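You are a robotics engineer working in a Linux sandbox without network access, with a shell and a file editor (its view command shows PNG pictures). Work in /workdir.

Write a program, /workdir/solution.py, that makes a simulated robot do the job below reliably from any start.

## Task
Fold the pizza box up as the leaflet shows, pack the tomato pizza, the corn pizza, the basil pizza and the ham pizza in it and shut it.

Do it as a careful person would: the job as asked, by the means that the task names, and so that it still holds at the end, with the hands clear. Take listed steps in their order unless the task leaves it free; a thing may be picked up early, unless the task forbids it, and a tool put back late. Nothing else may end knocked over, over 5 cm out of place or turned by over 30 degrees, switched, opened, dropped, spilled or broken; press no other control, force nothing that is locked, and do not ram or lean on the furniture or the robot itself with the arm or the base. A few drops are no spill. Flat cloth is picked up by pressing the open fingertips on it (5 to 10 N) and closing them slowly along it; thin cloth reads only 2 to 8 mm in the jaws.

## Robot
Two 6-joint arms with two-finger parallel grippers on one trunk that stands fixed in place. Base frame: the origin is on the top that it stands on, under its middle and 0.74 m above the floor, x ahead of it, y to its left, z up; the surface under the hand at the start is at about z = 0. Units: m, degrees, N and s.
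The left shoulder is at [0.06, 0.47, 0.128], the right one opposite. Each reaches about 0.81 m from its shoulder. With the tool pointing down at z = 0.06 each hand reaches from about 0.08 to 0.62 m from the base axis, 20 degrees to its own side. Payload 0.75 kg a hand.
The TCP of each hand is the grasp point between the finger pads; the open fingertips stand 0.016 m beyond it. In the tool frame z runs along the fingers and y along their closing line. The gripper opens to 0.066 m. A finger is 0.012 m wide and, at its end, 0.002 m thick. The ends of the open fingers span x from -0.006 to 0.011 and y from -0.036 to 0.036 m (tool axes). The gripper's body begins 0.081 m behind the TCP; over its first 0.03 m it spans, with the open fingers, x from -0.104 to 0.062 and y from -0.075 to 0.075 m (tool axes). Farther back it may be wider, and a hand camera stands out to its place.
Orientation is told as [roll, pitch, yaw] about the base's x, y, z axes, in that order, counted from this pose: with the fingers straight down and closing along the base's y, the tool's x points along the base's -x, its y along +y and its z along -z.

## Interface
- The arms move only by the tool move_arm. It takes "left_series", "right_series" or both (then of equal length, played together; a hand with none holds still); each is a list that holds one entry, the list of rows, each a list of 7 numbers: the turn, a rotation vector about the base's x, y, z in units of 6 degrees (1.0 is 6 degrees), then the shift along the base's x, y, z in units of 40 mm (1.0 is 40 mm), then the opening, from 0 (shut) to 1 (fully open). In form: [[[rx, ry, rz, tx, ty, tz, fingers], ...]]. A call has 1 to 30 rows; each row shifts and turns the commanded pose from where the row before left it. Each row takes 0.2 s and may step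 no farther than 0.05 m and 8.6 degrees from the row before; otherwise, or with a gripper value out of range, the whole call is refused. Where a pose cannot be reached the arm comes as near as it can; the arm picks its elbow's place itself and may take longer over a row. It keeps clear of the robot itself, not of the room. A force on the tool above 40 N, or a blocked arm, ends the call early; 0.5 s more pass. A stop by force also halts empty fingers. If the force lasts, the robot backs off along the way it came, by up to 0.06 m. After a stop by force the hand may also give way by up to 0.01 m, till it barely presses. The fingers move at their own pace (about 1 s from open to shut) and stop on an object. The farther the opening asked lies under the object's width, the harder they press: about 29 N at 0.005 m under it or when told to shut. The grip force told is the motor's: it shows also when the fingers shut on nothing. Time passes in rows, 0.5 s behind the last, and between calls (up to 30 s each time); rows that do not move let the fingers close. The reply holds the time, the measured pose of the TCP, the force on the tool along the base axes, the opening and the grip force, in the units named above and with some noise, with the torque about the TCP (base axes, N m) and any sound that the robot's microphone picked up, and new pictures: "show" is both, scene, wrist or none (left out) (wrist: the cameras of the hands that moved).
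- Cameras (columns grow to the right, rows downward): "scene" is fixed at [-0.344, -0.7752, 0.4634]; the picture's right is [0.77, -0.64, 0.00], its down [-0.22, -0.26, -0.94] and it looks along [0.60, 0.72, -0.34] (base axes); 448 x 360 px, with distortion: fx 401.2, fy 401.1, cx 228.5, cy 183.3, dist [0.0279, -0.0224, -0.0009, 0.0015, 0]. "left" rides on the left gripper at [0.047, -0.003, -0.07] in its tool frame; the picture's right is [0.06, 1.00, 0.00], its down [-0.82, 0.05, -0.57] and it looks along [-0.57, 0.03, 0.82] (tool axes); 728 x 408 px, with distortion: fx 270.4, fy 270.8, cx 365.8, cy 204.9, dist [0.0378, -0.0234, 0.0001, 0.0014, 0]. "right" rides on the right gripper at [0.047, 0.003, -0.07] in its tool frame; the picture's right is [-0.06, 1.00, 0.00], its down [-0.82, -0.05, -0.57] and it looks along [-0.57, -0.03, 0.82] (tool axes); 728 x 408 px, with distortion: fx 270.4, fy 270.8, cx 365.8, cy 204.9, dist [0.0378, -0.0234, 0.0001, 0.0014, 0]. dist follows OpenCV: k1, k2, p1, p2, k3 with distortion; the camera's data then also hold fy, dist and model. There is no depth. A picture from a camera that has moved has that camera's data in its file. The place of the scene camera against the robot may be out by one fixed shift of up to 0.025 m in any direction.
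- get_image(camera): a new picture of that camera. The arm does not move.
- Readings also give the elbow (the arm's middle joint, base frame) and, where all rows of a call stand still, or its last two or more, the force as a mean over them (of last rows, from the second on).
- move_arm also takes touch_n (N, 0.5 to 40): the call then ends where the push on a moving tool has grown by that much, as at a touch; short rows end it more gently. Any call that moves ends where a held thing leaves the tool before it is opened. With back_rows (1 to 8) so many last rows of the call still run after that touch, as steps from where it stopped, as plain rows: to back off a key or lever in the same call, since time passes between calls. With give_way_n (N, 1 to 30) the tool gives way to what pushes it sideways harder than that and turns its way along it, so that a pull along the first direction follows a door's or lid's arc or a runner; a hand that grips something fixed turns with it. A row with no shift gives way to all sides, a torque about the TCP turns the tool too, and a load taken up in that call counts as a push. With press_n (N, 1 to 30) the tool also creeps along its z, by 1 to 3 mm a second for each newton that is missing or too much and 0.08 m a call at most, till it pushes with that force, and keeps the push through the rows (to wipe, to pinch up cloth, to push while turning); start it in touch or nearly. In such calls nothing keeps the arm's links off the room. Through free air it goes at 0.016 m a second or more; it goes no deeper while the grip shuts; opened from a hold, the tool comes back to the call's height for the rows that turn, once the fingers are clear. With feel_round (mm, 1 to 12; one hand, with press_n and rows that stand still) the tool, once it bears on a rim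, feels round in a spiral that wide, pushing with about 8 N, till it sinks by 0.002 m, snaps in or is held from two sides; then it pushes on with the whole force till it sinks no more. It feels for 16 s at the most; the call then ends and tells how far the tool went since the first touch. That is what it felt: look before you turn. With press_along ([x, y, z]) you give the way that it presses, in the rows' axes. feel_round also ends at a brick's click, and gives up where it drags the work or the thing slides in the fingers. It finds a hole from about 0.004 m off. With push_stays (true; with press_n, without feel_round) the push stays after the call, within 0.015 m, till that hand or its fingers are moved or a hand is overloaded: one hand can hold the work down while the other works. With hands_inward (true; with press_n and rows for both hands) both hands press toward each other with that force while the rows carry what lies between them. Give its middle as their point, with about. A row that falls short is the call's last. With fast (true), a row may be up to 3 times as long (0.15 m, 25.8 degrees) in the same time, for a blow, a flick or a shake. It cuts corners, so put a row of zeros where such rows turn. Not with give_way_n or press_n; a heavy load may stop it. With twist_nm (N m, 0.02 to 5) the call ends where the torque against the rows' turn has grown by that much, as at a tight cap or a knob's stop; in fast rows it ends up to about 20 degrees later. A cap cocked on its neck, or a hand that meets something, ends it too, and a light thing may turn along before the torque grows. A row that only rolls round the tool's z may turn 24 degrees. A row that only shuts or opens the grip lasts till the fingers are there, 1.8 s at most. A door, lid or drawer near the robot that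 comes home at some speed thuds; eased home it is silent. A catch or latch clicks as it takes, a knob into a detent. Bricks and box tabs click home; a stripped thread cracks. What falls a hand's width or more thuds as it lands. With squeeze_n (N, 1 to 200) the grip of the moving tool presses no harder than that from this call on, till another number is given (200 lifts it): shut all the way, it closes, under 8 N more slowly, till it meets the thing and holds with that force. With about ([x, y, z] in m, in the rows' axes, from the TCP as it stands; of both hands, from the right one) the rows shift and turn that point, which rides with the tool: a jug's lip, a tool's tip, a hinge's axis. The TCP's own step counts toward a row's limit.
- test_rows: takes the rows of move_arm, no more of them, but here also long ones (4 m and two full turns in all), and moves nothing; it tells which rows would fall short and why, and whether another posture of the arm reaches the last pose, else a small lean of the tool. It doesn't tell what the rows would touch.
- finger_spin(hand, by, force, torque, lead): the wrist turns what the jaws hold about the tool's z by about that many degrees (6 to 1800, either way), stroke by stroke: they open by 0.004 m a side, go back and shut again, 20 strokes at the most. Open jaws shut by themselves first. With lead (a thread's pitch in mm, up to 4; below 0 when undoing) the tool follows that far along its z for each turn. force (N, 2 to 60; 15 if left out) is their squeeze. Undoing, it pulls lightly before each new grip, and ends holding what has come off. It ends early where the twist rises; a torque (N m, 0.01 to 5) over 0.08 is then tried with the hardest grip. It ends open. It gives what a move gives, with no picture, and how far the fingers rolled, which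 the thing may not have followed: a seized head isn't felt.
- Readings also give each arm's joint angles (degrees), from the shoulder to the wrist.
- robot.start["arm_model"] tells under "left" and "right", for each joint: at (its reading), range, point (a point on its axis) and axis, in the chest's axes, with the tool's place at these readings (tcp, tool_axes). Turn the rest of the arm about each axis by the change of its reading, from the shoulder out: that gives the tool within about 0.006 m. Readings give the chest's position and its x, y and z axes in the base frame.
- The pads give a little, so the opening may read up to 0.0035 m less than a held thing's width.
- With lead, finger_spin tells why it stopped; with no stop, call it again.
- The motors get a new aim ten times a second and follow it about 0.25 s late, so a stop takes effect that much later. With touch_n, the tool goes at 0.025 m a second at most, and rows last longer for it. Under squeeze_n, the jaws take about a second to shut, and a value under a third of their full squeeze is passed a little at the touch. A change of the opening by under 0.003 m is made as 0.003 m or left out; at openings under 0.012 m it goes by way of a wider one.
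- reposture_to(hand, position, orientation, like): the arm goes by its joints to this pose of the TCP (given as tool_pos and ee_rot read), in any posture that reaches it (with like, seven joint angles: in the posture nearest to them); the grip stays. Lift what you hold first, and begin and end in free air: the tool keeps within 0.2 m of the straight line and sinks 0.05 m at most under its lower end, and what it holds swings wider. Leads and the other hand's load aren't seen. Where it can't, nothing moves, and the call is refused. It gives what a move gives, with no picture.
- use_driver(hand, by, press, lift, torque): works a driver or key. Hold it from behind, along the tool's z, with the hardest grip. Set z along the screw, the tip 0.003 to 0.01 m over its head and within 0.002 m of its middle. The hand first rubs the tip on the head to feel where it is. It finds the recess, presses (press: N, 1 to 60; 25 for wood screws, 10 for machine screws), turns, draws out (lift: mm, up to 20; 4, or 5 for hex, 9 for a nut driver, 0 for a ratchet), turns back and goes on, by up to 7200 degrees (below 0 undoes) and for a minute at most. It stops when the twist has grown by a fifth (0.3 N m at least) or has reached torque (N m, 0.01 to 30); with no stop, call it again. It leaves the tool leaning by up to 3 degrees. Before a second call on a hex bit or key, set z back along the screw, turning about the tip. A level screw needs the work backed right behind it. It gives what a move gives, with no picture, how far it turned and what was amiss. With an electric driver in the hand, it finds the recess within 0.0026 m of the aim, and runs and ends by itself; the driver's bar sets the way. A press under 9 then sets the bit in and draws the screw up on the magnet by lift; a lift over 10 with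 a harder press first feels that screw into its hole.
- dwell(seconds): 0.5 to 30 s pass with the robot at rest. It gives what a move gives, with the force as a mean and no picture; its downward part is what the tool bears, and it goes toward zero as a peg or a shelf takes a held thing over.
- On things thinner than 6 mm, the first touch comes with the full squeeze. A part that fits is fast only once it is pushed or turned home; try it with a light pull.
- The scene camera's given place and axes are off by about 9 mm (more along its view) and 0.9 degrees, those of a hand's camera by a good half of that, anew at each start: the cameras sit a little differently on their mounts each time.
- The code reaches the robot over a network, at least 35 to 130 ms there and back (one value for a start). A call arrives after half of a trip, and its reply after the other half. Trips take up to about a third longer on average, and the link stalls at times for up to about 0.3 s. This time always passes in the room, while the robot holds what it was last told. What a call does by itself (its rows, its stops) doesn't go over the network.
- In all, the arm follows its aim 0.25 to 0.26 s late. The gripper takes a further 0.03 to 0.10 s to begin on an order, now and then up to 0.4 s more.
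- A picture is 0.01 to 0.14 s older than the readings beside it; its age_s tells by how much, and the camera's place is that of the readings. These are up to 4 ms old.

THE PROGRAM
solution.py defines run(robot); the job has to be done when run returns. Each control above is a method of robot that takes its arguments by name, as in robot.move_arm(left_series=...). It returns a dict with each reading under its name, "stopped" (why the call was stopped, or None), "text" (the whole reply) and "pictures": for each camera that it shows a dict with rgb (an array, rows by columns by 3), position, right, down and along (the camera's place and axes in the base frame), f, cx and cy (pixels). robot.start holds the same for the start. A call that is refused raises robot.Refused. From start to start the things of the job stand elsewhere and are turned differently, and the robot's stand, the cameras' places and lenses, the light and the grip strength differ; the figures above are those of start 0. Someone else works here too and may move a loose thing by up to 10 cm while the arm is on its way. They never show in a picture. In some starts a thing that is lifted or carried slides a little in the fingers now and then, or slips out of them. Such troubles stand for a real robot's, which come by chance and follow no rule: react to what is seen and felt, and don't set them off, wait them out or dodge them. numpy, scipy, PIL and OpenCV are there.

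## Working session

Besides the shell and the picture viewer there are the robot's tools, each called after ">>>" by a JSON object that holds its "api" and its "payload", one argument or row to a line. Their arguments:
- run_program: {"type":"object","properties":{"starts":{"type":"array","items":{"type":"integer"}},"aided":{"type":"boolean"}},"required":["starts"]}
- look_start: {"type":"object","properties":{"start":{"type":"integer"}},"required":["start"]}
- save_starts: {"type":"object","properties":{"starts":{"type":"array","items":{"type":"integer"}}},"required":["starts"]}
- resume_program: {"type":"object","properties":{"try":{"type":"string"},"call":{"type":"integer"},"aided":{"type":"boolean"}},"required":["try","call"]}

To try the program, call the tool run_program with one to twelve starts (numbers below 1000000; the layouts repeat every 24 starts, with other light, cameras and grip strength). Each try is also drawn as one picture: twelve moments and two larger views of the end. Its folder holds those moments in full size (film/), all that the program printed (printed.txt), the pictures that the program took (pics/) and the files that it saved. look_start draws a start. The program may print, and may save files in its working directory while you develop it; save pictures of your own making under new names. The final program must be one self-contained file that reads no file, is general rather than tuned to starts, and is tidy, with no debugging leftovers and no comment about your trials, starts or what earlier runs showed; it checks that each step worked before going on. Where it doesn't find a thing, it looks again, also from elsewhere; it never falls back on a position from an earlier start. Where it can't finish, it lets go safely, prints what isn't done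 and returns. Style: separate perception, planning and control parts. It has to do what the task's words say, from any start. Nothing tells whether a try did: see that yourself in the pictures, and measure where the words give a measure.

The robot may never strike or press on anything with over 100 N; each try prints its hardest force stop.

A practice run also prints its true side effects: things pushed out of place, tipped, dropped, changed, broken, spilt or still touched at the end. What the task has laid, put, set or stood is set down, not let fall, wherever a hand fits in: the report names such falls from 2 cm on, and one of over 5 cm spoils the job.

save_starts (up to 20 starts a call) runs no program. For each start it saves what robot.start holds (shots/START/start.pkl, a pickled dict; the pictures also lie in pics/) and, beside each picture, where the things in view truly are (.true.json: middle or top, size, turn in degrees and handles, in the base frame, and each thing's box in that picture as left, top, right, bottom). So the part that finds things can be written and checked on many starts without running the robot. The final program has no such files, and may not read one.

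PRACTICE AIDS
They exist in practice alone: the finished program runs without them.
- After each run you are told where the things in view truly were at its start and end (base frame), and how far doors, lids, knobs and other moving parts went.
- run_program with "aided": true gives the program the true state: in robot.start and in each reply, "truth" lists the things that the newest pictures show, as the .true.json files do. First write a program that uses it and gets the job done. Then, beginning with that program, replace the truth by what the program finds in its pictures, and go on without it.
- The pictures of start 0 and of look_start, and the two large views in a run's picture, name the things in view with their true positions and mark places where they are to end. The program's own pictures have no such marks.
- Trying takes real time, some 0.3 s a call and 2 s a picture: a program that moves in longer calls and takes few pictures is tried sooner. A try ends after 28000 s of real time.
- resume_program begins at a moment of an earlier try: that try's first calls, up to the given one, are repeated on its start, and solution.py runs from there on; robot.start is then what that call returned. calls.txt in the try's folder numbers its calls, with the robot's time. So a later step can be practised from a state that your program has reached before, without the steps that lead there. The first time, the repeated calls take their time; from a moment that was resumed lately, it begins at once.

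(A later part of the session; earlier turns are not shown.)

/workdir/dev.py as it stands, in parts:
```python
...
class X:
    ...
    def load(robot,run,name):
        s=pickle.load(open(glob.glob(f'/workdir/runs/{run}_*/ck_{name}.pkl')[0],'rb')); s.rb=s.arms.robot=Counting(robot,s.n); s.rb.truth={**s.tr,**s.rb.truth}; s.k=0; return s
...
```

```bash
cd /workdir; cat dev.py; cat exp.py; cat mont.py; cat tmp/mk.py
```

```text
"""development harness (not part of the solution)"""
import pickle,glob,os,sys,time
for _f in sorted(glob.glob('/workdir/src/*.py')): exec(compile(open(_f).read(),_f,'exec'))
np.set_printoptions(suppress=True,linewidth=200,precision=1)
LOG=None; ONLY=[]
def log(*a):
    global LOG
    LOG=LOG or open('log.txt','a',buffering=1); print(*a,file=LOG)
class Counting:
    def __init__(s,robot,n=0): s.r=robot; s.n=n; s.start=robot.start; s.Refused=robot.Refused; s.truth={}; s.fresh={}; s.see(robot.start)
    def see(s,r):
        if r.get('pictures'):
            s.fresh={t['name'].replace('pizza box ',''):t for t in r.get('truth') or []}; s.truth.update(s.fresh)
    def __getattr__(s,k):
        def f(**kw):
            r=getattr(s.r,k)(**kw); s.n+=1; s.see(r)
            open('texts.txt','a').write('--- %d %s\n%s\n'%(s.n,k,r['text']))
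            odd=[l for l in r['text'].split('\n') if not l.startswith(('left_','right_','time','chest','left joints','right joints','taken'))]
            if odd: log('  [call %d]'%s.n,' | '.join(odd)[:300])
            return r
        return f
class X:
    """experiment helper"""
    def __init__(s,robot):
        s.rb=Counting(robot); s.arms=Arms(s.rb); s.w=World(s.arms.hands); s.k=0
    def save(s,name):
        rb,rep=s.rb,s.arms.reply; s.rb=s.arms.robot=s.arms.reply=None; s.n=rb.n; s.tr=rb.truth
        pickle.dump(s,open(f'ck_{name}.pkl','wb')); s.rb=s.arms.robot=rb; s.arms.reply=rep; log('== checkpoint',name,'call',rb.n)
    @staticmethod
    def load(robot,run,name):
        s=pickle.load(open(glob.glob(f'/workdir/runs/{run}_*/ck_{name}.pkl')[0],'rb')); s.rb=s.arms.robot=Counting(robot,s.n); s.rb.truth={**s.tr,**s.rb.truth}; s.k=0; return s
    def P(s,x,y,z): o,A=s.w.frame(); return o+A@np.array([x,y,z])*MM
    def V(s,x,y,z): return s.w.frame()[1]@np.array([x,y,z],float)
    def inbox(s,p): o,A=s.w.frame(); return (p-o)@A*1000
    def aim(s,p,fingers,cam,w=0,push=(0,0,0)): return Aim(s.P(*p),tool_axes(s.V(*fingers),s.V(*cam)),w*MM,s.V(*push))
    def rep(s,h,tag=''):
        p,R=h.pose(); A=s.w.frame()[1]
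        log(tag,'F' if h is s.F else 'L','tip',s.inbox(p),'err',(p-h.aim.position)@A*1000,np.degrees(rotvec(R@h.aim.axes.T))@A,'w',round(h.opening*1000,1),h.grip,'force',h.force@A)
    def nm(s,k):
        a,b=('far','near') if s.w.state[26]%(2*np.pi)<np.pi else ('near','far')
        return k.replace('right',a).replace('left',b).replace(' side',' wall').replace('lid wing','wing')
    def angles(s,T=None): return {s.nm(k):round(t['now']) for k,t in (T or s.rb.fresh).items() if 'now' in t and abs(t['now'])>.6 and (not ONLY or any(o in s.nm(k) for o in ONLY))}
    def boxerr(s):
        b=s.rb.fresh.get('pizza box inside'.replace('pizza box ','')) or None; b=s.rb.fresh.get('pizza box')
        return '' if not b else f"box {s.inbox(np.array(b['centre']))-[0,0,1.5]} {(b['yaw']+90-np.degrees(s.w.state[26])+180)%360-180:.1f} tilt {b['tilt']}"
    def show(s,pic,name,tag,view=None):
        im=np.ascontiguousarray(pic['rgb'][...,::-1]).copy()
        if view is not None:
            for p in box_edges(view,s.w.frame(),s.w.state[27:])[2]: cv2.circle(im,tuple(np.round(p).astype(int)),1,(0,0,255),-1)
        if name!='scene': im=im[::-1,::-1].copy()
        cv2.putText(im,f'{s.k} {tag}',(5,20),0,.6,(0,255,255),2); cv2.imwrite(f's{s.k:02d}.png',im); s.k+=1
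    def snap(s,h,tag=''):
        name=h if isinstance(h,str) else h.name; pic=s.arms.picture(name); s.show(pic,name,tag); log('   snap',s.k-1,tag,s.angles(),s.boxerr()); return pic
    def truthbox(s):
        b=s.rb.truth['pizza box']; s.w.state[24:27]=[*b['centre'][:2],np.radians(b['yaw']+90)]
    def look(s,h,tag='look',**k):
        pic=s.arms.picture(h.name); pickle.dump((s.w,h,pic,s.angles(),k),open(f'look{s.k:02d}.pkl','wb')); t=time.time(); r=s.w.observe(h,pic,**k); t=time.time()-t
        for g in s.arms.hands.values(): g.aim=g.aim.but(position=g.model.tip(g.aim_q)[0],axes=g.model.tip(g.aim_q)[1])
        s.show(pic,h.name,tag,s.w.view(h,pic)); T=s.angles()
        log('   look',s.k-1,tag,r and f'{r[0].sum()}/{r[1].sum()}',s.w.state[24:26]*1000,round(np.degrees(s.w.state[26])-90,1),s.boxerr(),{n:(round(s.w.angle(n)),T.get(n)) for n in Box.NAMES if abs(s.w.angle(n))>1 or n in T}); return r
    def sync(s,h,tag='sync'):
        name=h if isinstance(h,str) else h.name; pic=s.arms.picture(name); before=pickle.dumps((s.w,h,pic)); w=s.w; e=s.boxerr(); T=s.rb.fresh
        b=T.get('pizza box')
        if b: w.state[24:27]=[*b['centre'][:2],w.state[26]+np.radians((b['yaw']+90-np.degrees(w.state[26])+180)%360-180)]
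        for k in ('lid','back wall','front wall'):
            if b and k in T and b['tilt']==0 and np.hypot(*(np.array(T[k]['centre'])-b['centre'])[:2])>.2:
                v=np.array(T[k]['centre'])-b['centre']; w.state[26]+=(np.arctan2(v[1],v[0])-w.state[26]+np.pi/2)%np.pi-np.pi/2; break
        for k,t in T.items():
            if 'now' in t:
                if s.nm(k) in Box.NAMES: w.expect(s.nm(k),t['now'],1)
                else: log('??',k)
        if name!='scene': pickle.dump((before,w.state.copy(),[s.nm(k) for k in T]),open(f'sync{s.k:02d}.pkl','wb'))
        s.show(pic,name,tag,None if name=='scene' else w.view(h,pic)); log('   sync',s.k-1,tag,s.angles(),e)
    def setup(s):
        s.truthbox(); s.w.loosen(.002,.6); m=np.sign(np.sin(s.w.state[26])); H=s.arms.hands; s.m=m
        s.L,s.F=(H['left'],H['right']) if m>0 else (H['right'],H['left'])
        for h in (s.L,s.F):
            sg=1 if h.name=='left' else -1; R=from_rpy([0,20,-65*sg]); s.arms.restart(h,[0.2,0.26*sg,0.2],R); shots=[]
            for w in (.033,.066):
                s.arms.go(h,h.aim.but(opening=w)); s.arms.go(h,h.aim); pic=s.arms.picture(h.name); v=View(pic); p,R=h.pose()
                shots.append((v.at((v.position-p)@R,R.T@v.axes) if not shots else v.at(shots[0][0].position,shots[0][0].axes),h.opening))
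            h.mount,q=fit_mount(shots); log('mount',h.mount[0]*1000,q)
        for h,sg in ((s.L,1),(s.F,-1)):
            h.home=h.aim
            for k,(p,f,c) in enumerate((((0,130,170),(0,.25,-1),(0,1,0)),((-10,100,120),(.1,0,-1),(-1,1,0)),((10,100,110),(-.2,0,-1),(1,.6,0)))):
                s.arms.go(h,s.aim((p[0],p[1]*sg,p[2]),(f[0],f[1]*sg,f[2]),(c[0],c[1]*sg,0),66)); s.look(h,reach=30 if k==0 else 15)
            s.arms.go(h,h.home)
        log(np.degrees(s.w.state[[0,1,2,3,4,5,12,13,14,15,16,17]]))
class Mock:
    """kinematic stand-in for the robot: checks reach only"""
    class Refused(Exception): pass
    def __init__(s): s.start={}
def mock(run,name):
    x=X.load(Mock(),run,name); A=x.arms; x.qs={h.name:[] for h in A.hands.values()}
    def move(ways,step=.03,degrees=6.5,**o):
        for h,aims in ways.items():
            for a in spaced(h.aim,aims,step,degrees):
                try: h.commit(h.rows([a])[1])
                except Unfinished: print('UNREACHED',h.name,x.inbox(a.position),np.degrees(h.aim_q)); raise
                h.q=h.aim_q; h.opening=a.opening; x.qs[h.name].append(np.degrees(h.q))
    A.move=move; x.sync=lambda h,tag='': isinstance(h,str) or print('  at',tag,h.name,np.degrees(h.q)); x.rb=type('R',(),{'dwell':lambda s,**k:0})()
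    global log; log=lambda *a:0
    return x
"""experimental steps (not part of the solution)"""
from dev import *
def follow(x,h,before):
    p0,R0=before; p1,R1=h.pose(); w=x.w; dy=rotvec(R1@R0.T)[2]; w.state[24:26]=(p1+rot(UP*dy)@(np.r_[w.state[24:26],0]-p0))[:2]; w.state[26]+=dy; w.loosen(.004,2)
def drag(x,h,shift):
    A=x.arms; a=x.aim((0,20,3),(0,0,-1),(0,1,0),66); A.go(h,a.shifted(UP*.06),a.shifted(UP*.01)); A.go(h,a,a.but(push=-7*UP),step=.006)
    before=h.pose(); b=a.shifted(shift); A.go(h,b.but(push=-7*UP),b,step=.008); follow(x,h,before)
    A.go(h,b.shifted(UP*.015),step=.008); A.go(h,b.shifted(UP*.07))
def carry(x,h,target,s=1):
    A=x.arms; w=x.w; old=w.state[24:27].copy(); n='far wall' if s>0 else 'near wall'
    at=lambda z,wd: x.aim((s*87,20,z),(0,0,-1),(0,1,0),wd)
    A.go(h,at(75,50),at(20,50)); A.go(h,at(20,0),squeeze_n=200); A.go(h,at(20,0)); x.rep(h,'grip'); before=h.pose()
    a=at(24,0); w.state[24:27]=target; b,c,d=at(24,0),at(20,0),at(75,50); w.state[24:27]=old
    A.go(h,a,b,c,step=.01,degrees=3); x.rep(h,'moved'); follow(x,h,before); A.go(h,c.but(opening=.05),d)
def stroke(x,h,name,edge,cam,along=0,top=46,d=None,end=None,press=18,hold=8,verbose=False,rate=3,pull=6,sq=13,clear=0,over=4,high=0,beta=150):
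    A=x.arms; _,mid,out,_=Box.PANELS[name]; u=x.V(*out,0); o=x.P(*mid,3)+x.V(*cam)*along*MM; e=on_panel(x,edge[0],(*edge[1],1.5))-o+1.5*MM*UP; R=np.hypot(e@u,e[2])*1000; th=np.arctan2(e[2],e@u)
    d=d or (9 if th<.1 else min(R-8,61-R*np.cos(th)))
    def at(roll,w,under=0,press=press,pull=0):
        r=np.radians(roll); c=u*np.cos(r)+UP*np.sin(r); ax=tool_axes(u*np.sin(r)-UP*np.cos(r),x.V(*cam))
        return Aim(o-u*d*MM+c*w/2*MM,ax,max(0,w-under)*MM,-press*UP-pull*u,-w/2*MM*np.sign(ax[:,1]@c))
    def rep(t):
        p,Rr=h.pose(); s=Rr[:,1]*np.sign(Rr[:,1]@u)*h.opening/2; f=lambda q: np.array([(q-o)@u,(q-o)@x.V(*cam),q[2]])*1000
        log('  ',t,'in',f(p-s),'out',f(p+s),'w',round(h.opening*1000,1),h.grip,'F',round(h.force@u),h.force[2],'yaw',round(np.degrees(rotvec(Rr@h.aim.axes.T))[2],1))
    flat=th<.1; r0=-3 if flat else -1; a=at(r0,66,press=0)
    w=d+R*np.cos(th); b=a.shifted(u*clear*MM); A.go(h,b.shifted(UP*(.025+high*MM+R*MM*np.sin(th))),b.shifted(UP*.008)); A.settle(h); clear and A.go(h,a.shifted(UP*.006),step=.004); A.go(h,at(r0,66,press=3),step=.004)
    if flat and over: w-=over; A.go(h,at(r0,w,press=2),at(r0,w,press=2),squeeze_n=9)
    A.go(h,at(r0,w if flat and over else 66),at(r0,w-1,7,pull=pull*flat),at(r0,w-1,7,pull=pull*flat),squeeze_n=sq if flat else 9)
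    if verbose: rep('sq')
    rise=R*np.sin(th); roll=r0
    span=lambda r: d*np.cos(np.radians(r))+np.sqrt(max(0,R*R-(rise+d*np.sin(np.radians(r)))**2))
    be=np.radians(beta); end=(d*np.sin(be)+1.5*np.cos(be)+1.5)/np.sin(be-np.radians(top))
    if flat:
        A.go(h,at(-2,w-1,7,pull=pull),at(-.5,w-1,7,pull=pull),at(20,w-2,7,pull=pull),degrees=rate); rep(20); A.go(h,at(top,w-4,7),degrees=rate)
    else:
        for nxt in [*range(12,top-5,12),top]:
            w=max(end,h.opening*1000+max(-6,span(nxt)-span(roll))); A.go(h,at(nxt,w,min(7,w-end)),degrees=3); roll=nxt
            if verbose: rep(nxt)
        for k in range(8):
            w=h.opening*1000
            if w<end+1 or (k and w>last-.7): break
            last=w; v=max(end,w-2); A.go(h,at(top,v,min(7,v-end)),squeeze_n=13)
    rep(f'top d={d:.0f} end={end:.1f}'); x.rb.dwell(seconds=hold); x.sync(h,'top')
    a=at(top,66,press=0); w=h.opening*1000; h.aim=h.aim.but(opening=(w+3.5)*MM); A.go(h,at(top,w+3.5,press=2),at(top,w+3.5,press=0),*[at(top,v,press=0) for v in np.arange(w+8,66,6)],at(top,66,press=0),a.shifted(UP*.03+u*.004),a.shifted(UP*(.07+high*MM)))
def hold(x,h,p=(0,30),lean=(0,.5),cam=(0,1,0),press=15):
    a=x.aim((*p,3),(-lean[0],-lean[1],-1),cam,66); x.arms.go(h,a.shifted(UP*.08),a.shifted(UP*.01)); x.arms.go(h,a,a.but(push=-press*UP),step=.005)
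def unhold(x,h):
    a=h.aim.but(push=(0,0,0)); x.arms.go(h,a,a.shifted(UP*.09))
def on_panel(x,name,flat,angles={}):
    ang=x.w.state[27:].copy()
    for n,v in angles.items(): ang[Box.NAMES.index(n)]=np.radians(v)
    return carried(panel_poses(ang,x.w.frame()),[Box.NAMES.index(name)],np.array([flat],float)*MM)[0]
def panel(x,name,angles={}):
    ang=x.w.state[27:].copy()
    for n,v in angles.items(): ang[Box.NAMES.index(n)]=np.radians(v)
    M,t=panel_poses(ang,x.w.frame()); k=Box.NAMES.index(name); return M[k],t[k]
def ear(x,h,s,end,top,r=38,depth=22,hold=8,wall=86):
    A=x.arms; side='far' if s>0 else 'near'; n=f'{side} {end} ear'; e=-1 if end=='front' else 1; wn=f'{side} wall'
    def at(a,w,up=0,tilt=wall):
        M,t=panel(x,n,{n:a,wn:tilt}); ax=tool_axes(panel(x,n,{n:a,wn:wall})[0]@[-s,0,0],M@[0,e,0])
        return Aim(M@np.array([s*(134.5-depth),e*(88+r),1.5])*MM+t+UP*up*MM,ax,w*MM)
    a0=x.w.angle(n); w0=x.w.angle(wn)
    A.go(h,at(a0,30,70,w0),at(a0,30,35,w0)); A.go(h,at(a0,30,0,w0),at(a0,5),step=.01); x.rep(h,'start')
    A.go(h,*[at(a,5) for a in np.arange(a0,top,6)],at(top,5)); x.rep(h,'end'); x.rb.dwell(seconds=hold); x.sync(h,'ear')
    rest=.67*(top-12); A.go(h,at(top-5,9),*[at(a,9) for a in np.arange(top-6,rest,-6)],at(rest,9),at(rest,24)); A.go(h,at(rest,24,70))
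def renew(x,h):
    x.arms.restart(h,*h.model.chain(h.q)[:2]); h.bias*=0
def rollover(x,h,cam=(-1,0,0),verbose=True,lam0=33,high=35,along=50):
    A=x.arms; rad=np.radians
    def at(O,lam,w,push=(0,0,0)):
        c=np.array([np.cos(rad(lam)),np.sin(rad(lam))]); m=np.array(O)+c*w/2
        return x.aim((along,*m),(0,c[1],-c[0]),cam,w,push)
    def raised(t,force=2.5):
        t=rad(t); d=np.array([-np.cos(t),np.sin(t)]); n=np.array([-np.sin(t),-np.cos(t)]); H=np.array([-91.5,1.5])
        O=H+(high-1.5)*d+1.5*n; corner=H+58.5*d+1.5*n; c=np.array([np.cos(rad(lam0)),np.sin(rad(lam0))])
        return at(O+c*min(0,(corner-O)@c),lam0,66,(0,*(-n*force)))
    def rolled(psi,rho=36):
        phi=np.interp(psi,[52,70,90],[0,45,90]); p=rad(psi)
        h2=np.array([-91.5,51.5])+7*np.array([np.sin(rad(phi)),np.cos(rad(phi))])
        I=h2+rho*np.array([np.cos(p),-np.sin(p)])+1.5*np.array([np.sin(p),np.cos(p)])
        O=np.array([-93,min(high,I[1])]); v=I-O
        return at(O,np.degrees(np.arctan2(v[1],v[0])),np.hypot(*v),(0,np.interp(psi,[0,15],[2.5,0]),-np.interp(psi,[0,10,50,90],[0,2.5,2.5,0])))
    t0=x.w.angle('front wall'); a=raised(t0,0); back=-a.axes[:,2]; out=x.V(0,-1,0)
    low=a.shifted(out*.006)
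    A.go(h,low.shifted(back*.09)); A.go(h,low.shifted(back*.02),low,step=.012)
    A.track(h,*[raised(t) for t in np.arange(t0,90,4)],*[raised(90)]*4,rows=4); x.rep(h,'up')
    if verbose: x.sync(h,'up')
    for lo,hi in ((-6,45),(45,60)):
        A.track(h,*[rolled(p) for p in np.arange(lo,hi+.1,3)],squeeze_n=15); x.rep(h,hi)
        if verbose: x.sync(h,str(hi))
    at=lambda z,f: x.aim((along,-88,z),(0,0,-1),cam,0,(0,0,-f))
    h.bias*=.5; A.go(h,at(24,6),squeeze_n=13); A.go(h,at(12,10),step=.004); A.go(h,at(12,0),at(12,0),squeeze_n=20); A.go(h,at(12,0),squeeze_n=12); x.rep(h,'pinch'); x.sync(h,'pinch')
def seat(x,h,along=-58,f=28):
    A=x.arms; at=lambda z,f=0: x.aim((along,-84.5,z),(.15,-.2,-1),(0,1,0),3,(0,0,-f))
    A.go(h,at(100).shifted(x.V(0,.06,0)),at(80),at(64)); A.settle(h); x.rep(h,'over'); x.sync(h,'over'); A.go(h,at(57),step=.004)
    for z,p in ((56,8),(55,16),(54,22),(53,f)):
        A.go(h,at(z,p)); x.rep(h,p); x.sync(h,'press')
    A.go(h,at(56,0),at(80),at(100).shifted(x.V(0,.06,0))); h.bias*=0; x.sync(h,'off')
def rub(x,h,cam=(-1,0,0),sq=16,z0=24,push=24):
    A=x.arms; at=lambda z,f: x.aim((0,-88,z),(0,0,-1),cam,0,(0,0,-f))
    A.go(h,at(z0,5),squeeze_n=sq); A.go(h,at(z0,5)); x.rep(h,'pinch'); x.sync(h,'pinch')
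    for z in np.linspace(z0,8,4):
        A.track(h,at(z,push)); x.rep(h,z); x.sync(h,'rub')
    A.go(h,at(8,10),squeeze_n=200); A.go(h,at(8,10)); x.rep(h,'hard'); x.sync(h,'hard')
    A.go(h,at(10,0).but(opening=.04)); x.sync(h,'open')
def presstop(x,h,f=26,hold=8,cam=(0,-1,0),y=-87):
    A=x.arms; at=lambda z,f=0: x.aim((0,y,z),(0,0,-1),cam,66,(0,0,-f))
    A.go(h,at(80),at(64)); A.settle(h); A.go(h,at(58),step=.004)
    for k,(z,p) in enumerate(((57,8),(56,16),(54,f))):
        A.track(h,at(z,p)); x.rep(h,p); x.sync(h,'press')
    x.rb.dwell(seconds=hold); x.sync(h,'press'); A.go(h,at(56,0),at(80)); h.bias*=0; x.sync(h,'off')
def repinch(x,h,cam=(-1,0,0)):
    A=x.arms; at=lambda z,w,f=0: x.aim((0,-94+w/2 if w>12 else -88,z),(0,0,-1),cam,w,(0,0,-f))
    A.go(h,at(85,50).shifted(x.V(0,-.006,0))); A.go(h,at(20,50).shifted(x.V(0,-.006,0))); A.settle(h)
    A.track(h,*[at(20,w) for w in np.arange(50,7,-4)],squeeze_n=200); A.go(h,at(20,0,10)); A.go(h,h.aim); x.rep(h,'pinch'); x.sync(h,'pinch')
    A.go(h,at(20,0).but(opening=.05)); A.go(h,at(85,0).but(opening=.05)); h.bias*=0; x.sync(h,'free')
def first(x,h,name,R,cam,along=0,d=5,press=18,sq=13,sq2=6,pull=6,pull2=2,switch=4,rolls=(8,12,16,22,30),over=4):
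    A=x.arms; _,mid,out,_=Box.PANELS[name]; u=x.V(*out,0); o=x.P(*mid,3)+x.V(*cam)*along*MM
    def at(roll,w,under=0,press=press,pull=0):
        r=np.radians(roll); c=u*np.cos(r)+UP*np.sin(r); ax=tool_axes(u*np.sin(r)-UP*np.cos(r),x.V(*cam))
        return Aim(o-u*d*MM+c*w/2*MM,ax,max(0,w-under)*MM,-press*UP-pull*u,-w/2*MM*np.sign(ax[:,1]@c))
    def rep(t):
        p,Rr=h.pose(); s=Rr[:,1]*np.sign(Rr[:,1]@u)*h.opening/2; f=lambda q: np.array([(q-o)@u,(q-o)@x.V(*cam),q[2]])*1000
        log('  ',t,'in',f(p-s),'out',f(p+s),'w',round(h.opening*1000,1),h.grip,'F',round(h.force@u),h.force[2]); x.sync(h,str(t))
    r0=-3; a=at(r0,66,press=0); w=d+R
    A.go(h,a.shifted(UP*.025),a.shifted(UP*.008)); A.settle(h); A.go(h,at(r0,66,press=2),step=.004); h.bias*=0
    w-=over; A.go(h,at(r0,w,press=2),at(r0,w,press=2),squeeze_n=9)
    A.go(h,at(r0,w),at(r0,w-1,7,pull=pull),at(r0,w-1,7,pull=pull),squeeze_n=sq); rep('sq')
    A.go(h,at(-2,w-1,7,pull=pull),at(-.5,w-1,7,pull=pull),at(switch,w-1,7,pull=pull),degrees=3); rep(switch)
    for r in rolls:
        A.go(h,at(r,w-1,7,pull=pull2),degrees=3,squeeze_n=sq2); rep(r)
    w=h.opening*1000; top=r; h.aim=h.aim.but(opening=min(66,w+3.5)*MM); a=at(top,66,press=0); A.go(h,at(top,min(66,w+3.5),press=2),a,a.shifted(UP*.03+u*.004),a.shifted(UP*.07))
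def rub(x,h,cam=(-1,0,0),sq=11,z0=32,push=16):
    A=x.arms; at=lambda z,f,w=0: x.aim((0,-88,z),(0,0,-1),cam,w,(0,0,-f))
    h.bias*=0; A.go(h,at(z0-6,0),squeeze_n=200); A.go(h,h.aim); x.rep(h,'pinch'); x.sync(h,'pinch')
    A.go(h,at(z0-6,0),squeeze_n=sq); x.rep(h,'soft'); x.sync(h,'soft')
    for z,f in ((z0-6,push),(18,push),(10,push),(6,push+4),(6,push+8)):
        A.go(h,at(z,f),step=.003); x.rep(h,z); x.sync(h,'rub')
    x.rb.dwell(seconds=6); x.sync(h,'rub')
    A.go(h,at(10,0,14),at(10,0,50)); x.sync(h,'open')
def stroke2(x,h,name,R,cam,along=0,goal=155,P=17,S=9,pull=3,rate=3,d0=12,SB=6,hold=8,clear=0,high=0):
    A=x.arms; _,mid,out,_=Box.PANELS[name]; u=x.V(*out,0); v=np.cross(UP,u); v*=np.sign(v@x.V(1,1,0)); o=x.P(*mid,3)+v*along*MM
    th=np.radians(x.w.angle(name)); flat=R*np.sin(th)<4; reach=R*np.cos(th); d=d0 if flat else min(R-8,61-reach); w=d+reach; top=46 if th<.55 else 42
    def at(roll,w,under=0,press=P,pull=0):
        r=np.radians(roll); c=u*np.cos(r)+UP*np.sin(r); ax=tool_axes(u*np.sin(r)-UP*np.cos(r),x.V(*cam))
        return Aim(o-u*d*MM+c*w/2*MM,ax,max(0,w-under)*MM,-press*UP-pull*u,-w/2*MM*np.sign(ax[:,1]@c))
    def rep(t):
        p,Rr=h.pose(); s=Rr[:,1]*np.sign(Rr[:,1]@u)*h.opening/2; f=lambda q: np.array([(q-o)@u,(q-o)@v,q[2]])*1000
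        log('  ',t,'in',f(p-s),'out',f(p+s),'w',round(h.opening*1000,1),h.grip,'F',round(h.force@u),h.force[2],'yaw',round(np.degrees(rotvec(Rr@h.aim.axes.T))[2],1))
    r0=-3.3 if flat else -1; a=at(r0,66,press=0); b=a.shifted(u*clear*MM)
    A.go(h,b.shifted(UP*(.025+high*MM+R*MM*np.sin(th))),b.shifted(UP*.008)); A.settle(h); clear and A.go(h,a.shifted(UP*.006),step=.004); A.go(h,at(r0,66,press=3),step=.004)
    if flat:
        w-=2; A.go(h,at(r0,w,press=3),at(r0,w,press=3),squeeze_n=S)
        A.go(h,at(r0,w),at(r0,w-1,5,pull=pull),at(r0,w-1,5,pull=pull)); rep('sq')
        A.go(h,at(-2,w-1,5,pull=pull),at(-.5,w-1,5,pull=pull),at(20,w-2,5,pull=pull),at(top,w-4,5),degrees=rate)
    else:
        A.go(h,at(r0,66),at(r0,w-1,5),at(r0,w-1,5),squeeze_n=SB); rep('sq')
        rise=R*np.sin(th); roll=r0; span=lambda r: d*np.cos(np.radians(r))+np.sqrt(max(0,R*R-(rise+d*np.sin(np.radians(r)))**2))
        be=np.radians(goal); end=(d*np.sin(be)+1.5*np.cos(be)+1.5)/np.sin(be-np.radians(top))
        for nxt in [*range(12,top-5,12),top]:
            w=max(end,h.opening*1000+max(-6,span(nxt)-span(roll))); A.go(h,at(nxt,w,min(5,w-end)),degrees=3); roll=nxt
        rep('rolled')
        for k in range(10):
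            w=h.opening*1000
            if w<end+1 or (k and w>last-.7): break
            last=w; t=max(end,w-2); A.go(h,at(top,t,min(5,t-end)),squeeze_n=9 if w>25 else 12)
    rep(f'top d={d:.0f}'+('' if flat else f' end={end:.1f}')); x.rb.dwell(seconds=hold); x.sync(h,'top')
    a=at(top,66,press=0); w=min(62,h.opening*1000); h.aim=h.aim.but(opening=(w+3.5)*MM); A.go(h,at(top,w+3.5,press=2),at(top,w+3.5,press=0),*[at(top,t,press=0) for t in np.arange(w+8,66,6)],a,a.shifted(UP*.03+u*.004),a.shifted(UP*(.07+high*MM)))
def stroke3(x,h,name,R,cam,along=0,goal=155,P=20,S=12,pull=3,rate=1,dmax=19,SB=9,hold=8,clear=0,high=0,top=42,cal=True):
    A=x.arms; _,mid,out,_=Box.PANELS[name]; u=x.V(*out,0); v=np.cross(UP,u); v*=np.sign(v@x.V(1,1,0)); o=x.P(*mid,3)+v*along*MM
    th=np.radians(x.w.angle(name)); rise=R*np.sin(th); flat=th<np.radians(14); reach=R*np.cos(th); d=min(dmax if flat else R-8,61-reach); w=d+reach; dz=dr=0
    def at(roll,w,under=0,press=P,pull=0,side=-1):
        r=np.radians(roll+dr); c=u*np.cos(r)+UP*np.sin(r); ax=tool_axes(u*np.sin(r)-UP*np.cos(r),x.V(*cam))
        return Aim(o-u*d*MM+c*w/2*MM+UP*dz*MM,ax,max(0,w-under)*MM,-press*UP-pull*u,side*w/2*MM*np.sign(ax[:,1]@c))
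    def tips():
        p,Rr=h.pose(); s=Rr[:,1]*np.sign(Rr[:,1]@u)*h.opening/2; f=lambda q: np.array([(q-o)@u,(q-o)@v,q[2]])*1000; return f(p-s),f(p+s)
    def rep(t):
        M=np.array(A.reply[h.name+'_moment'])@np.cross(u,UP); i,e=tips()
        log('  ',t,'in',i,'out',e,'w',round(h.opening*1000,1),h.grip,'F',round(h.force@u),h.force[2],'lever',round((M-.016*h.force@u)/max(h.force[2],1)*1000))
    a=at(0,66,press=0); b=a.shifted(u*clear*MM)
    A.go(h,b.shifted(UP*(.025+high*MM+rise*MM)),b.shifted(UP*.008)); A.settle(h); clear and A.go(h,a.shifted(UP*.006),step=.004)
    if rise<2.5 and cal:
        c=at(-6,66,press=0,side=1); c=c.shifted(UP*.0039); A.go(h,c,c.but(push=-7*UP),step=.004); zo=tips()[1][2]; rep('outer')
    A.go(h,at(0,66,press=0),at(0,66,press=7),step=.004); zi=tips()[0][2]-3; rep('inner')
    dz=zi+.2; r0=-np.degrees(max(0,2.6-rise)/w)
    if rise<2.5 and cal: dr=np.degrees((zo-zi)/66)
    span=lambda r: d*np.cos(np.radians(r))+np.sqrt(max(0,R*R-(rise+d*np.sin(np.radians(r)))**2))
    A.go(h,at(0,66),at(r0,66),at(r0,w,1),at(r0,w,1),squeeze_n=S if flat else SB); rep('near')
    A.go(h,at(r0,w,8,pull=pull*flat),at(r0,w,8,pull=pull*flat)); rep('sq')
    be=np.radians(goal); end=(d*np.sin(be)+1.5*np.cos(be)+1.5)/np.sin(be-np.radians(top))
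    if flat:
        off=h.opening*1000-w
        for rs in (np.arange(r0+1,18,rate),(*np.arange(18,top-1,2),top)):
            A.go(h,*[at(r,span(r)+off,8+max(0,off),pull=pull*(r<30)) for r in rs]); rep(round(rs[-1]))
    else:
        roll=r0
        for nxt in [*range(12,top-5,12),top]:
            w=max(end,h.opening*1000+max(-6,span(nxt)-span(roll))); A.go(h,at(nxt,w,min(6,w-end)),degrees=3); roll=nxt
    rep('rolled')
    for k in range(10 if h.grip>2 or not flat else 0):
        w=h.opening*1000
        if w<end+1 or (k and w>last-.7): break
        last=w; t=max(end,w-2); A.go(h,at(top,t,min(6,t-end)),squeeze_n=12)
    rep(f'top d={d:.0f} end={end:.1f}'); x.rb.dwell(seconds=hold); x.sync(h,'top')
    a=at(top-5,66,press=0); w=min(62,h.opening*1000); h.aim=h.aim.but(opening=(w+3.5)*MM); A.go(h,at(top,w+3.5,press=3),*[at(top,t,press=0) for t in np.arange(w+8,66,6)],a,a.shifted(UP*.03+u*.004),a.shifted(UP*(.07+high*MM)))
def liftlid(x,h,top=58,turned=38,cam=(1,0,0),hold=8):
    A=x.arms; a0=x.w.angle('back wall')
    def at(al,w,up=0):
        g=np.radians(min(al*.7,turned)); t2=max(min(10,al/2),al-90); f=x.V(0,np.sin(g),-np.cos(g)); p=on_panel(x,'lid flap',(0,314.7+20,1.5),{'back wall':al-t2,'lid':t2,'lid flap':90-al+np.degrees(g)})
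        return Aim(p-f*up*MM,tool_axes(f,x.V(*cam)),w*MM)
    A.go(h,at(a0,40,70),at(a0,40,30)); A.go(h,at(a0,40),step=.01); A.settle(h); A.go(h,at(a0,0),squeeze_n=20); A.go(h,at(a0,0)); x.rep(h,'grip')
    for lo,hi in ((a0,50),(50,80),(80,top)):
        A.go(h,*[at(a,0) for a in np.arange(lo,hi,2.5)],at(hi,0)); x.rep(h,hi); x.sync(x.F,'lift')
    x.rb.dwell(seconds=hold); rest=50
    A.go(h,*[at(a,0) for a in np.arange(top,rest,-3)],at(rest,0)); A.go(h,at(rest,40),at(rest,40,40)); x.sync(h,'rest')
def pushlid(x,h,tilt=30,t2=45,hold=8):
    A=x.arms; a1,a2=x.w.angle('back wall'),x.w.angle('lid'); g=np.radians(tilt); f=x.V(0,-np.sin(g),-np.cos(g)); ax=tool_axes(f,x.V(0,1,0))
    def at(a1,a2,back=0,up=0):
        an={'back wall':a1,'lid':a2}; face=turn(x.V(1,0,0),20)@f; face=face if face[2]>f[2] else turn(x.V(1,0,0),-20)@f
        if a1+a2<90-tilt-20: p=on_panel(x,'lid',(0,316,0),an)+face*.02
        else: p=on_panel(x,'lid',(0,296,0),an)
        return Aim(p+ax[:,0]*5*MM+x.V(0,back,up)*MM,ax,50*MM)
    A.go(h,at(a1,a2,20,60),at(a1,a2,20)); A.go(h,at(a1,a2),step=.01); x.rep(h,'touch')
    A.go(h,*[at(a,a2) for a in np.arange(a1,60,3)]); x.rep(h,60); x.sync(x.F,'60')
    A.go(h,*[at(a,a2) for a in np.arange(60,90.1,3)]); x.rep(h,90); x.sync(x.F,'90')
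    for lo,hi in ((a2,t2/2),(t2/2,t2)):
        A.go(h,*[at(90,a) for a in np.arange(lo,hi,3)],at(90,hi)); x.rep(h,hi); x.sync(x.F,'on')
    x.rb.dwell(seconds=hold); r2=.62*(t2-8)
    A.go(h,*[at(90+(52-90)*k,t2+(r2-t2)*k) for k in np.linspace(0,1,16)]); A.go(h,at(52,r2,25),at(52,r2,25,40)); x.sync(h,'rest')
def shoehorn(x,h,y=-84,press=6):
    a=x.aim((0,y,56.5),(0,1,-1),(0,-1,0),50); x.arms.go(h,a.shifted(x.V(0,-.03,.06)),a.shifted(UP*.008)); x.arms.settle(h); x.arms.go(h,a,a.but(push=-press*UP),step=.004); x.rep(h,'horn')
def shutlid(x,h,s0=85,watch=True):
    A=x.arms; a1,a2=x.w.angle('back wall'),x.w.angle('lid'); F=x.F
    def at(a1,a2,s,tilt=45,back=0,up=0,push=0):
        g=np.radians(tilt); ax=tool_axes(x.V(0,-np.sin(g),-np.cos(g)),x.V(0,1,0)); an={'back wall':a1,'lid':a2}; k=np.radians(tilt-20.6); face=x.V(0,-np.sin(k),-np.cos(k))
        p=on_panel(x,'lid',(0,316,0),an)+face*(174.5-s)*MM if a1+a2<90-tilt+20.6 else on_panel(x,'lid',(0,141.5+s,0),an)
        return Aim(p+ax[:,0]*5*MM+x.V(0,back,up)*MM,ax,50*MM,-push*UP)
    A.go(h,at(a1,a2,155,45,20,60),at(a1,a2,155,45,20)); A.go(h,at(a1,a2,155),step=.01); x.rep(h,'touch')
    A.go(h,*[at(a,a2,155) for a in np.arange(a1,72-a2,3)],*[at(72-a2+k*(18+a2),a2,155+k*(s0-155)) for k in np.linspace(0,1,10)]); x.rep(h,90); x.sync(F,'90')
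    tilt=lambda a: np.interp(a,[30,90],[45,25])
    on=lambda lo,hi: [*[at(90,a,s0,tilt(a)) for a in np.arange(lo,hi,2.5)],at(90,hi,s0,tilt(hi))]
    A.go(h,*on(a2,55)); x.rep(h,55); x.sync(F,'55')
    def tuck(a,flap,back=0):
        ax=F.aim.axes; return Aim(on_panel(x,'lid flap',(0,314.7+21,0),{'back wall':90,'lid':a,'lid flap':flap})+ax[:,0]*5*MM-x.V(0,back,0)*MM,ax,50*MM)
    a=F.aim.but(push=(0,0,0)); A.go(F,a,a.shifted(x.V(0,-.025,.01)),tuck(72,88,15)); A.go(h,*on(55,72)); A.settle(h); x.rep(h,72); x.sync(F,'72')
    A.go(F,tuck(72,106),step=.004); x.rep(F,'tuck'); x.sync(F,'tuck')
    A.move({h:[at(90,a,s0,tilt(a)) for a in range(73,80)],F:[tuck(a,106) for a in range(73,80)]}); x.rep(h,79); x.rep(F,79); x.sync(F,'79')
    A.go(F,tuck(79,106,10),step=.004); A.go(F,F.aim.shifted(x.V(0,-.04,.02))); x.sync(F,'away')
    A.go(h,at(90,87,s0,25),at(90,90,s0,25,push=4),degrees=1); x.rep(h,'shut'); x.sync(F,'shut'); x.rb.dwell(seconds=15)
    A.go(h,at(90,90,s0,25,up=15),step=.003); x.sync(F,'eased'); A.go(h,at(90,90,s0,25,back=30,up=90),step=.01); x.sync(F,'off'); x.rb.dwell(seconds=20); x.sync(F,'later')
import sys,glob,cv2,numpy as np
run=sorted(glob.glob('/workdir/runs/%s*/'%(sys.argv[1] if sys.argv[1]!='-' else '')))[-1]
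fs=sorted(glob.glob(run+'s[0-9]*.png'))
if len(sys.argv)>2 and sys.argv[2]!='-': fs=[run+'s%02d.png'%int(k) for k in sys.argv[2].split(',')]
n=int(sys.argv[3]) if len(sys.argv)>3 else 3; W=1560//n; H=W*408//728
ims=[]
for f in fs:
    a=cv2.imread(f); k=min(W/a.shape[1],H/a.shape[0]); a=cv2.resize(a,None,fx=k,fy=k,interpolation=cv2.INTER_AREA); b=np.zeros((H,W,3),np.uint8); b[:a.shape[0],:a.shape[1]]=a[:H,:W]; ims.append(b)
while len(ims)%n: ims.append(ims[0]*0)
if ims: cv2.imwrite('/workdir/tmp/a.png',np.vstack([np.hstack(ims[i:i+n]) for i in range(0,len(ims),n)]))
print(run); print(open(run+'log.txt').read()[-9000:])
import sys; sys.path.insert(0,'/workdir')
import dev, exp, solution
x=dev.mock(sys.argv[1],sys.argv[2]); x.rep=lambda *a:0
solution.steps(x)
for n,q in x.qs.items():
    if q: print(n,dev.np.min(q,0),dev.np.max(q,0))
```

```bash
cd /workdir; diff old/src/d_control.py src/d_control.py; ls runs | tail -12; ls runs/080*/ | head -30
```

```text
47a48
>         self.was_halted = True
67a69,82
>     def tips(self, toward):
>         """The two fingertips, the one that lies toward this direction last."""
>         position, axes = self.pose()
>         half = axes[:, 1] * np.sign(axes[:, 1] @ toward) * self.opening / 2
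>         return position - half, position + half
> 
>     def miss(self):
>         return self.pose()[0] - self.aim.position
> 
>     def recalibrated(self):
>         """Restates the aim after the arm's corrections have changed."""
>         position, axes = self.model.tip(self.aim_q)
>         self.aim = self.aim.but(position=position, axes=axes)
> 
69a85
>         self.was_halted = True
127c143
<         self.reply = robot.start
---
>         self.clicks = 0
129,130c145,150
<     def note(self, reply):
<         self.reply = reply
---
>     def call(self, control, **arguments):
>         """Calls a control of the robot and takes in its readings."""
>         try:
>             reply = getattr(self.robot, control)(**arguments)
>         except self.robot.Refused as refusal:
>             raise Unfinished(f"{control} was refused: {refusal}") from refusal
132a153,154
>         self.clicks += reply["text"].count("click")
>         return reply
134,138c156,163
<     def restart(self, hand, position, axes):
<         """Sends a hand to a TCP pose in free air, which makes its commanded pose known."""
<         self.note(self.robot.reposture_to(hand=hand.name, position=[float(v) for v in position],
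<                                           orientation=[float(v) for v in to_rpy(axes)]))
<         hand.commanded = (np.array(position, float), axes)
---
>     def restart(self, hand):
>         """Commands a hand in free air to where it stands, which makes its commanded pose known."""
>         position, axes = hand.model.chain(hand.q)[:2]
>         self.call("reposture_to", hand=hand.name, position=[float(v) for v in position],
>                   orientation=[float(v) for v in to_rpy(axes)],
>                   like=[float(v) for v in np.insert(np.degrees(hand.q), 2, 0)])
>         hand.commanded, hand.was_halted = (position, axes), False
>         hand.bias[:] = 0
148,149c173
<             self.note(self.robot.move_arm(**rows, **options))
<             stopped = self.reply["stopped"] or ""
---
>             stopped = self.call("move_arm", **rows, **options)["stopped"] or ""
164,169c188,199
<     def track(self, hand, *aims, step=0.004, degrees=4.0, rows=3, **options):
<         """Goes through the aims in short calls, and after each makes up for what the load has bent the arm."""
<         series = spaced(hand.aim, aims, step, degrees)
<         for first in range(0, len(series), rows):
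<             self.go(hand, *series[first:first + rows], **options)
<             hand.bias = np.clip(hand.bias + 0.7 * (hand.aim_q - hand.q), -hand.MOST_BIAS, hand.MOST_BIAS)
---
>     def travel(self, hand, goal, height):
>         """Takes a hand through free air: up to this height, across with the wrist unwinding, and down."""
>         raised = lambda aim: aim.but(push=(0, 0, 0)).shifted(UP * max(0, height - aim.position[2]))
>         if hand.was_halted:
>             self.go(hand, raised(hand.aim))
>             self.restart(hand)
>         start, end = raised(hand.aim), raised(goal)
>         first, last = hand.model.reach(start.position, start.axes, hand.aim_q)[0], hand.model.posture(end.position, end.axes)
>         count = int(np.ceil(np.abs(last - first).max() / np.radians(20)))
>         across = [start.toward(end, share).but(axes=hand.model.tip(first + (last - first) * share)[1])
>                   for share in np.linspace(0, 1, count + 1)[1:-1]]
>         self.go(hand, start, *across, end, goal)
174,176c204,205
<             position, axes = hand.pose()
<             near = (np.linalg.norm(position - hand.aim.position) < within
<                     and np.linalg.norm(rotvec(axes @ hand.aim.axes.T)) < np.radians(0.5))
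---
>             turned = np.linalg.norm(rotvec(hand.pose()[1] @ hand.aim.axes.T))
>             near = np.linalg.norm(hand.miss()) < within and turned < np.radians(0.5)
181a211,213
>     def dwell(self, seconds):
>         self.call("dwell", seconds=seconds)
> 
183c215
<         return self.robot.get_image(camera=name)["pictures"][name]
---
>         return self.call("get_image", camera=name)["pictures"][name]
076_start0
077_start0
078_start0
079_start0
080_start25
080_start26
080_start30
080_start32
080_start34
080_start40
080_start41
080_start44
runs/080_start25/:
calls.txt
film
film.png
pics
printed.txt
solution.py

runs/080_start26/:
calls.txt
film
film.png
pics
printed.txt
solution.py

runs/080_start30/:
calls.txt
film
film.png
pics
printed.txt
solution.py

runs/080_start32/:
calls.txt
film
film.png
pics
printed.txt
```

View /workdir/start0/pics/000_scene.png

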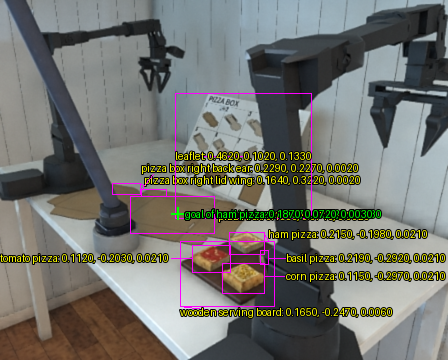

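```bash
cd /workdir; ls tmp pics | head -80; python3 - <<'E'
import pickle,numpy as np
np.set_printoptions(suppress=True,precision=3,linewidth=200)
for k in range(24):
    s=pickle.load(open(f'shots/{k}/start.pkl','rb'))
    print(k,s['left_tool_pos'],s['left_ee_rot'],s['right_tool_pos'],s['right_ee_rot'])
E
cat runs/080_start41/printed.txt | tail -5
```

```text
pics:

tmp:
a.png
b.png
clear.py
f.py
fing.py
fr.py
fr2.py
fr3.py
fr4.py
geo.py
id.py
kin.pkl
kin.py
kin2.py
l.py
l2.py
lay.py
m.py
mk.py
ortho.py
plot.py
r.py
scenes0.png
scenes1.png
survey.py
t.py
zoom.py
0 [0.3963, 0.4696, 0.2764] [0.1, 1.1, -0.4] [0.3397, -0.4582, 0.2837] [-0.1, 0.9, 0.0]
1 [0.3202, 0.4708, 0.2414] [0.1, 0.9, -0.1] [0.3947, -0.4694, 0.2019] [0.1, 1.1, 0.2]
2 [0.3153, 0.3997, 0.3208] [0.3, 0.9, -0.1] [0.3948, -0.4688, 0.202] [-0.1, 1.1, 0.2]
3 [0.2875, -0.0146, 0.2019] [1.2, 0.6, -0.4] [0.3515, -0.3574, 0.2752] [-0.4, 0.9, 0.2]
4 [0.3939, 0.4715, 0.2017] [-0.1, 1.1, 0.0] [0.2717, -0.3701, 0.3238] [-0.3, 0.9, 0.1]
5 [0.2874, -0.0067, 0.202] [1.2, 0.6, -0.4] [0.3513, -0.4112, 0.2853] [-0.2, 1.1, 0.0]
6 [0.3105, 0.409, 0.2663] [0.3, 0.9, 0.0] [0.3949, -0.4688, 0.2022] [-0.1, 1.1, 0.0]
7 [0.2877, -0.0154, 0.2016] [1.1, 0.6, -0.3] [0.3762, -0.3878, 0.2937] [-0.3, 1.0, 0.3]
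8 [0.3073, 0.3545, 0.3214] [0.3, 0.9, -0.1] [0.2874, 0.0122, 0.2058] [-0.5, 0.2, 0.5]
9 [0.3955, 0.4682, 0.2645] [0.1, 1.2, -0.1] [0.3262, -0.3804, 0.2721] [-0.3, 1.0, 0.1]
10 [0.3464, 0.4524, 0.238] [0.1, 1.1, 0.1] [0.3947, -0.4694, 0.202] [-0.1, 1.1, 0.5]
11 [0.2609, 0.3844, 0.3123] [0.4, 0.8, 0.0] [0.2865, 0.003, 0.2016] [-1.2, 0.7, 0.6]
12 [0.2957, 0.4519, 0.3289] [0.1, 0.8, 0.1] [0.3946, -0.4697, 0.2026] [-0.1, 1.1, 0.4]
13 [0.3461, 0.4703, 0.332] [0.0, 1.0, -0.3] [0.3947, -0.4694, 0.2021] [-0.1, 1.1, 0.4]
14 [0.3958, 0.4689, 0.2717] [0.1, 1.2, -0.4] [0.2843, -0.3596, 0.2781] [-0.5, 0.7, 0.1]
15 [0.2875, 0.0075, 0.225] [1.2, 0.6, -0.4] [0.3527, -0.3513, 0.3019] [-0.5, 1.1, 0.2]
16 [0.3963, 0.4711, 0.2669] [0.0, 1.1, 0.0] [0.3269, -0.3885, 0.2737] [-0.3, 1.0, 0.0]
17 [0.3519, 0.0216, 0.2022] [1.0, 0.6, -0.5] [0.4045, -0.4052, 0.2708] [-0.3, 1.2, 0.1]
18 [0.3951, 0.4714, 0.2026] [0.0, 1.0, 0.0] [0.3947, -0.4704, 0.2022] [-0.1, 1.1, 0.2]
19 [0.2898, 0.3626, 0.3186] [0.4, 0.9, 0.1] [0.2866, 0.0038, 0.2014] [-1.3, 0.7, 0.6]
20 [0.3292, 0.3801, 0.2505] [0.3, 1.0, 0.0] [0.2878, 0.0057, 0.2021] [-1.1, 0.6, 0.4]
21 [0.3529, 0.4712, 0.3341] [-0.1, 1.1, -0.2] [0.3949, -0.4692, 0.2024] [-0.1, 1.0, 0.0]
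22 [0.3538, 0.4203, 0.276] [0.1, 1.1, 0.1] [0.3947, -0.47, 0.2025] [-0.1, 1.1, 0.1]
23 [0.3066, 0.3555, 0.2806] [0.5, 0.8, -0.1] [0.3946, -0.4699, 0.2019] [0.0, 1.1, 0.3]
    rows = {f"{hand.name}_series": [hand.rows(aims)[0]] for hand, aims in parts.items()}
                                    ~~~~~~~~~^^^^^^
  File "/workdir/src/d_control.py", line 106, in rows
    raise Unfinished(f"the {self.name} hand cannot reach {aim.position.round(3)}")
dev.Unfinished: the left hand cannot reach [ 0.3 -0.   0.2]
```

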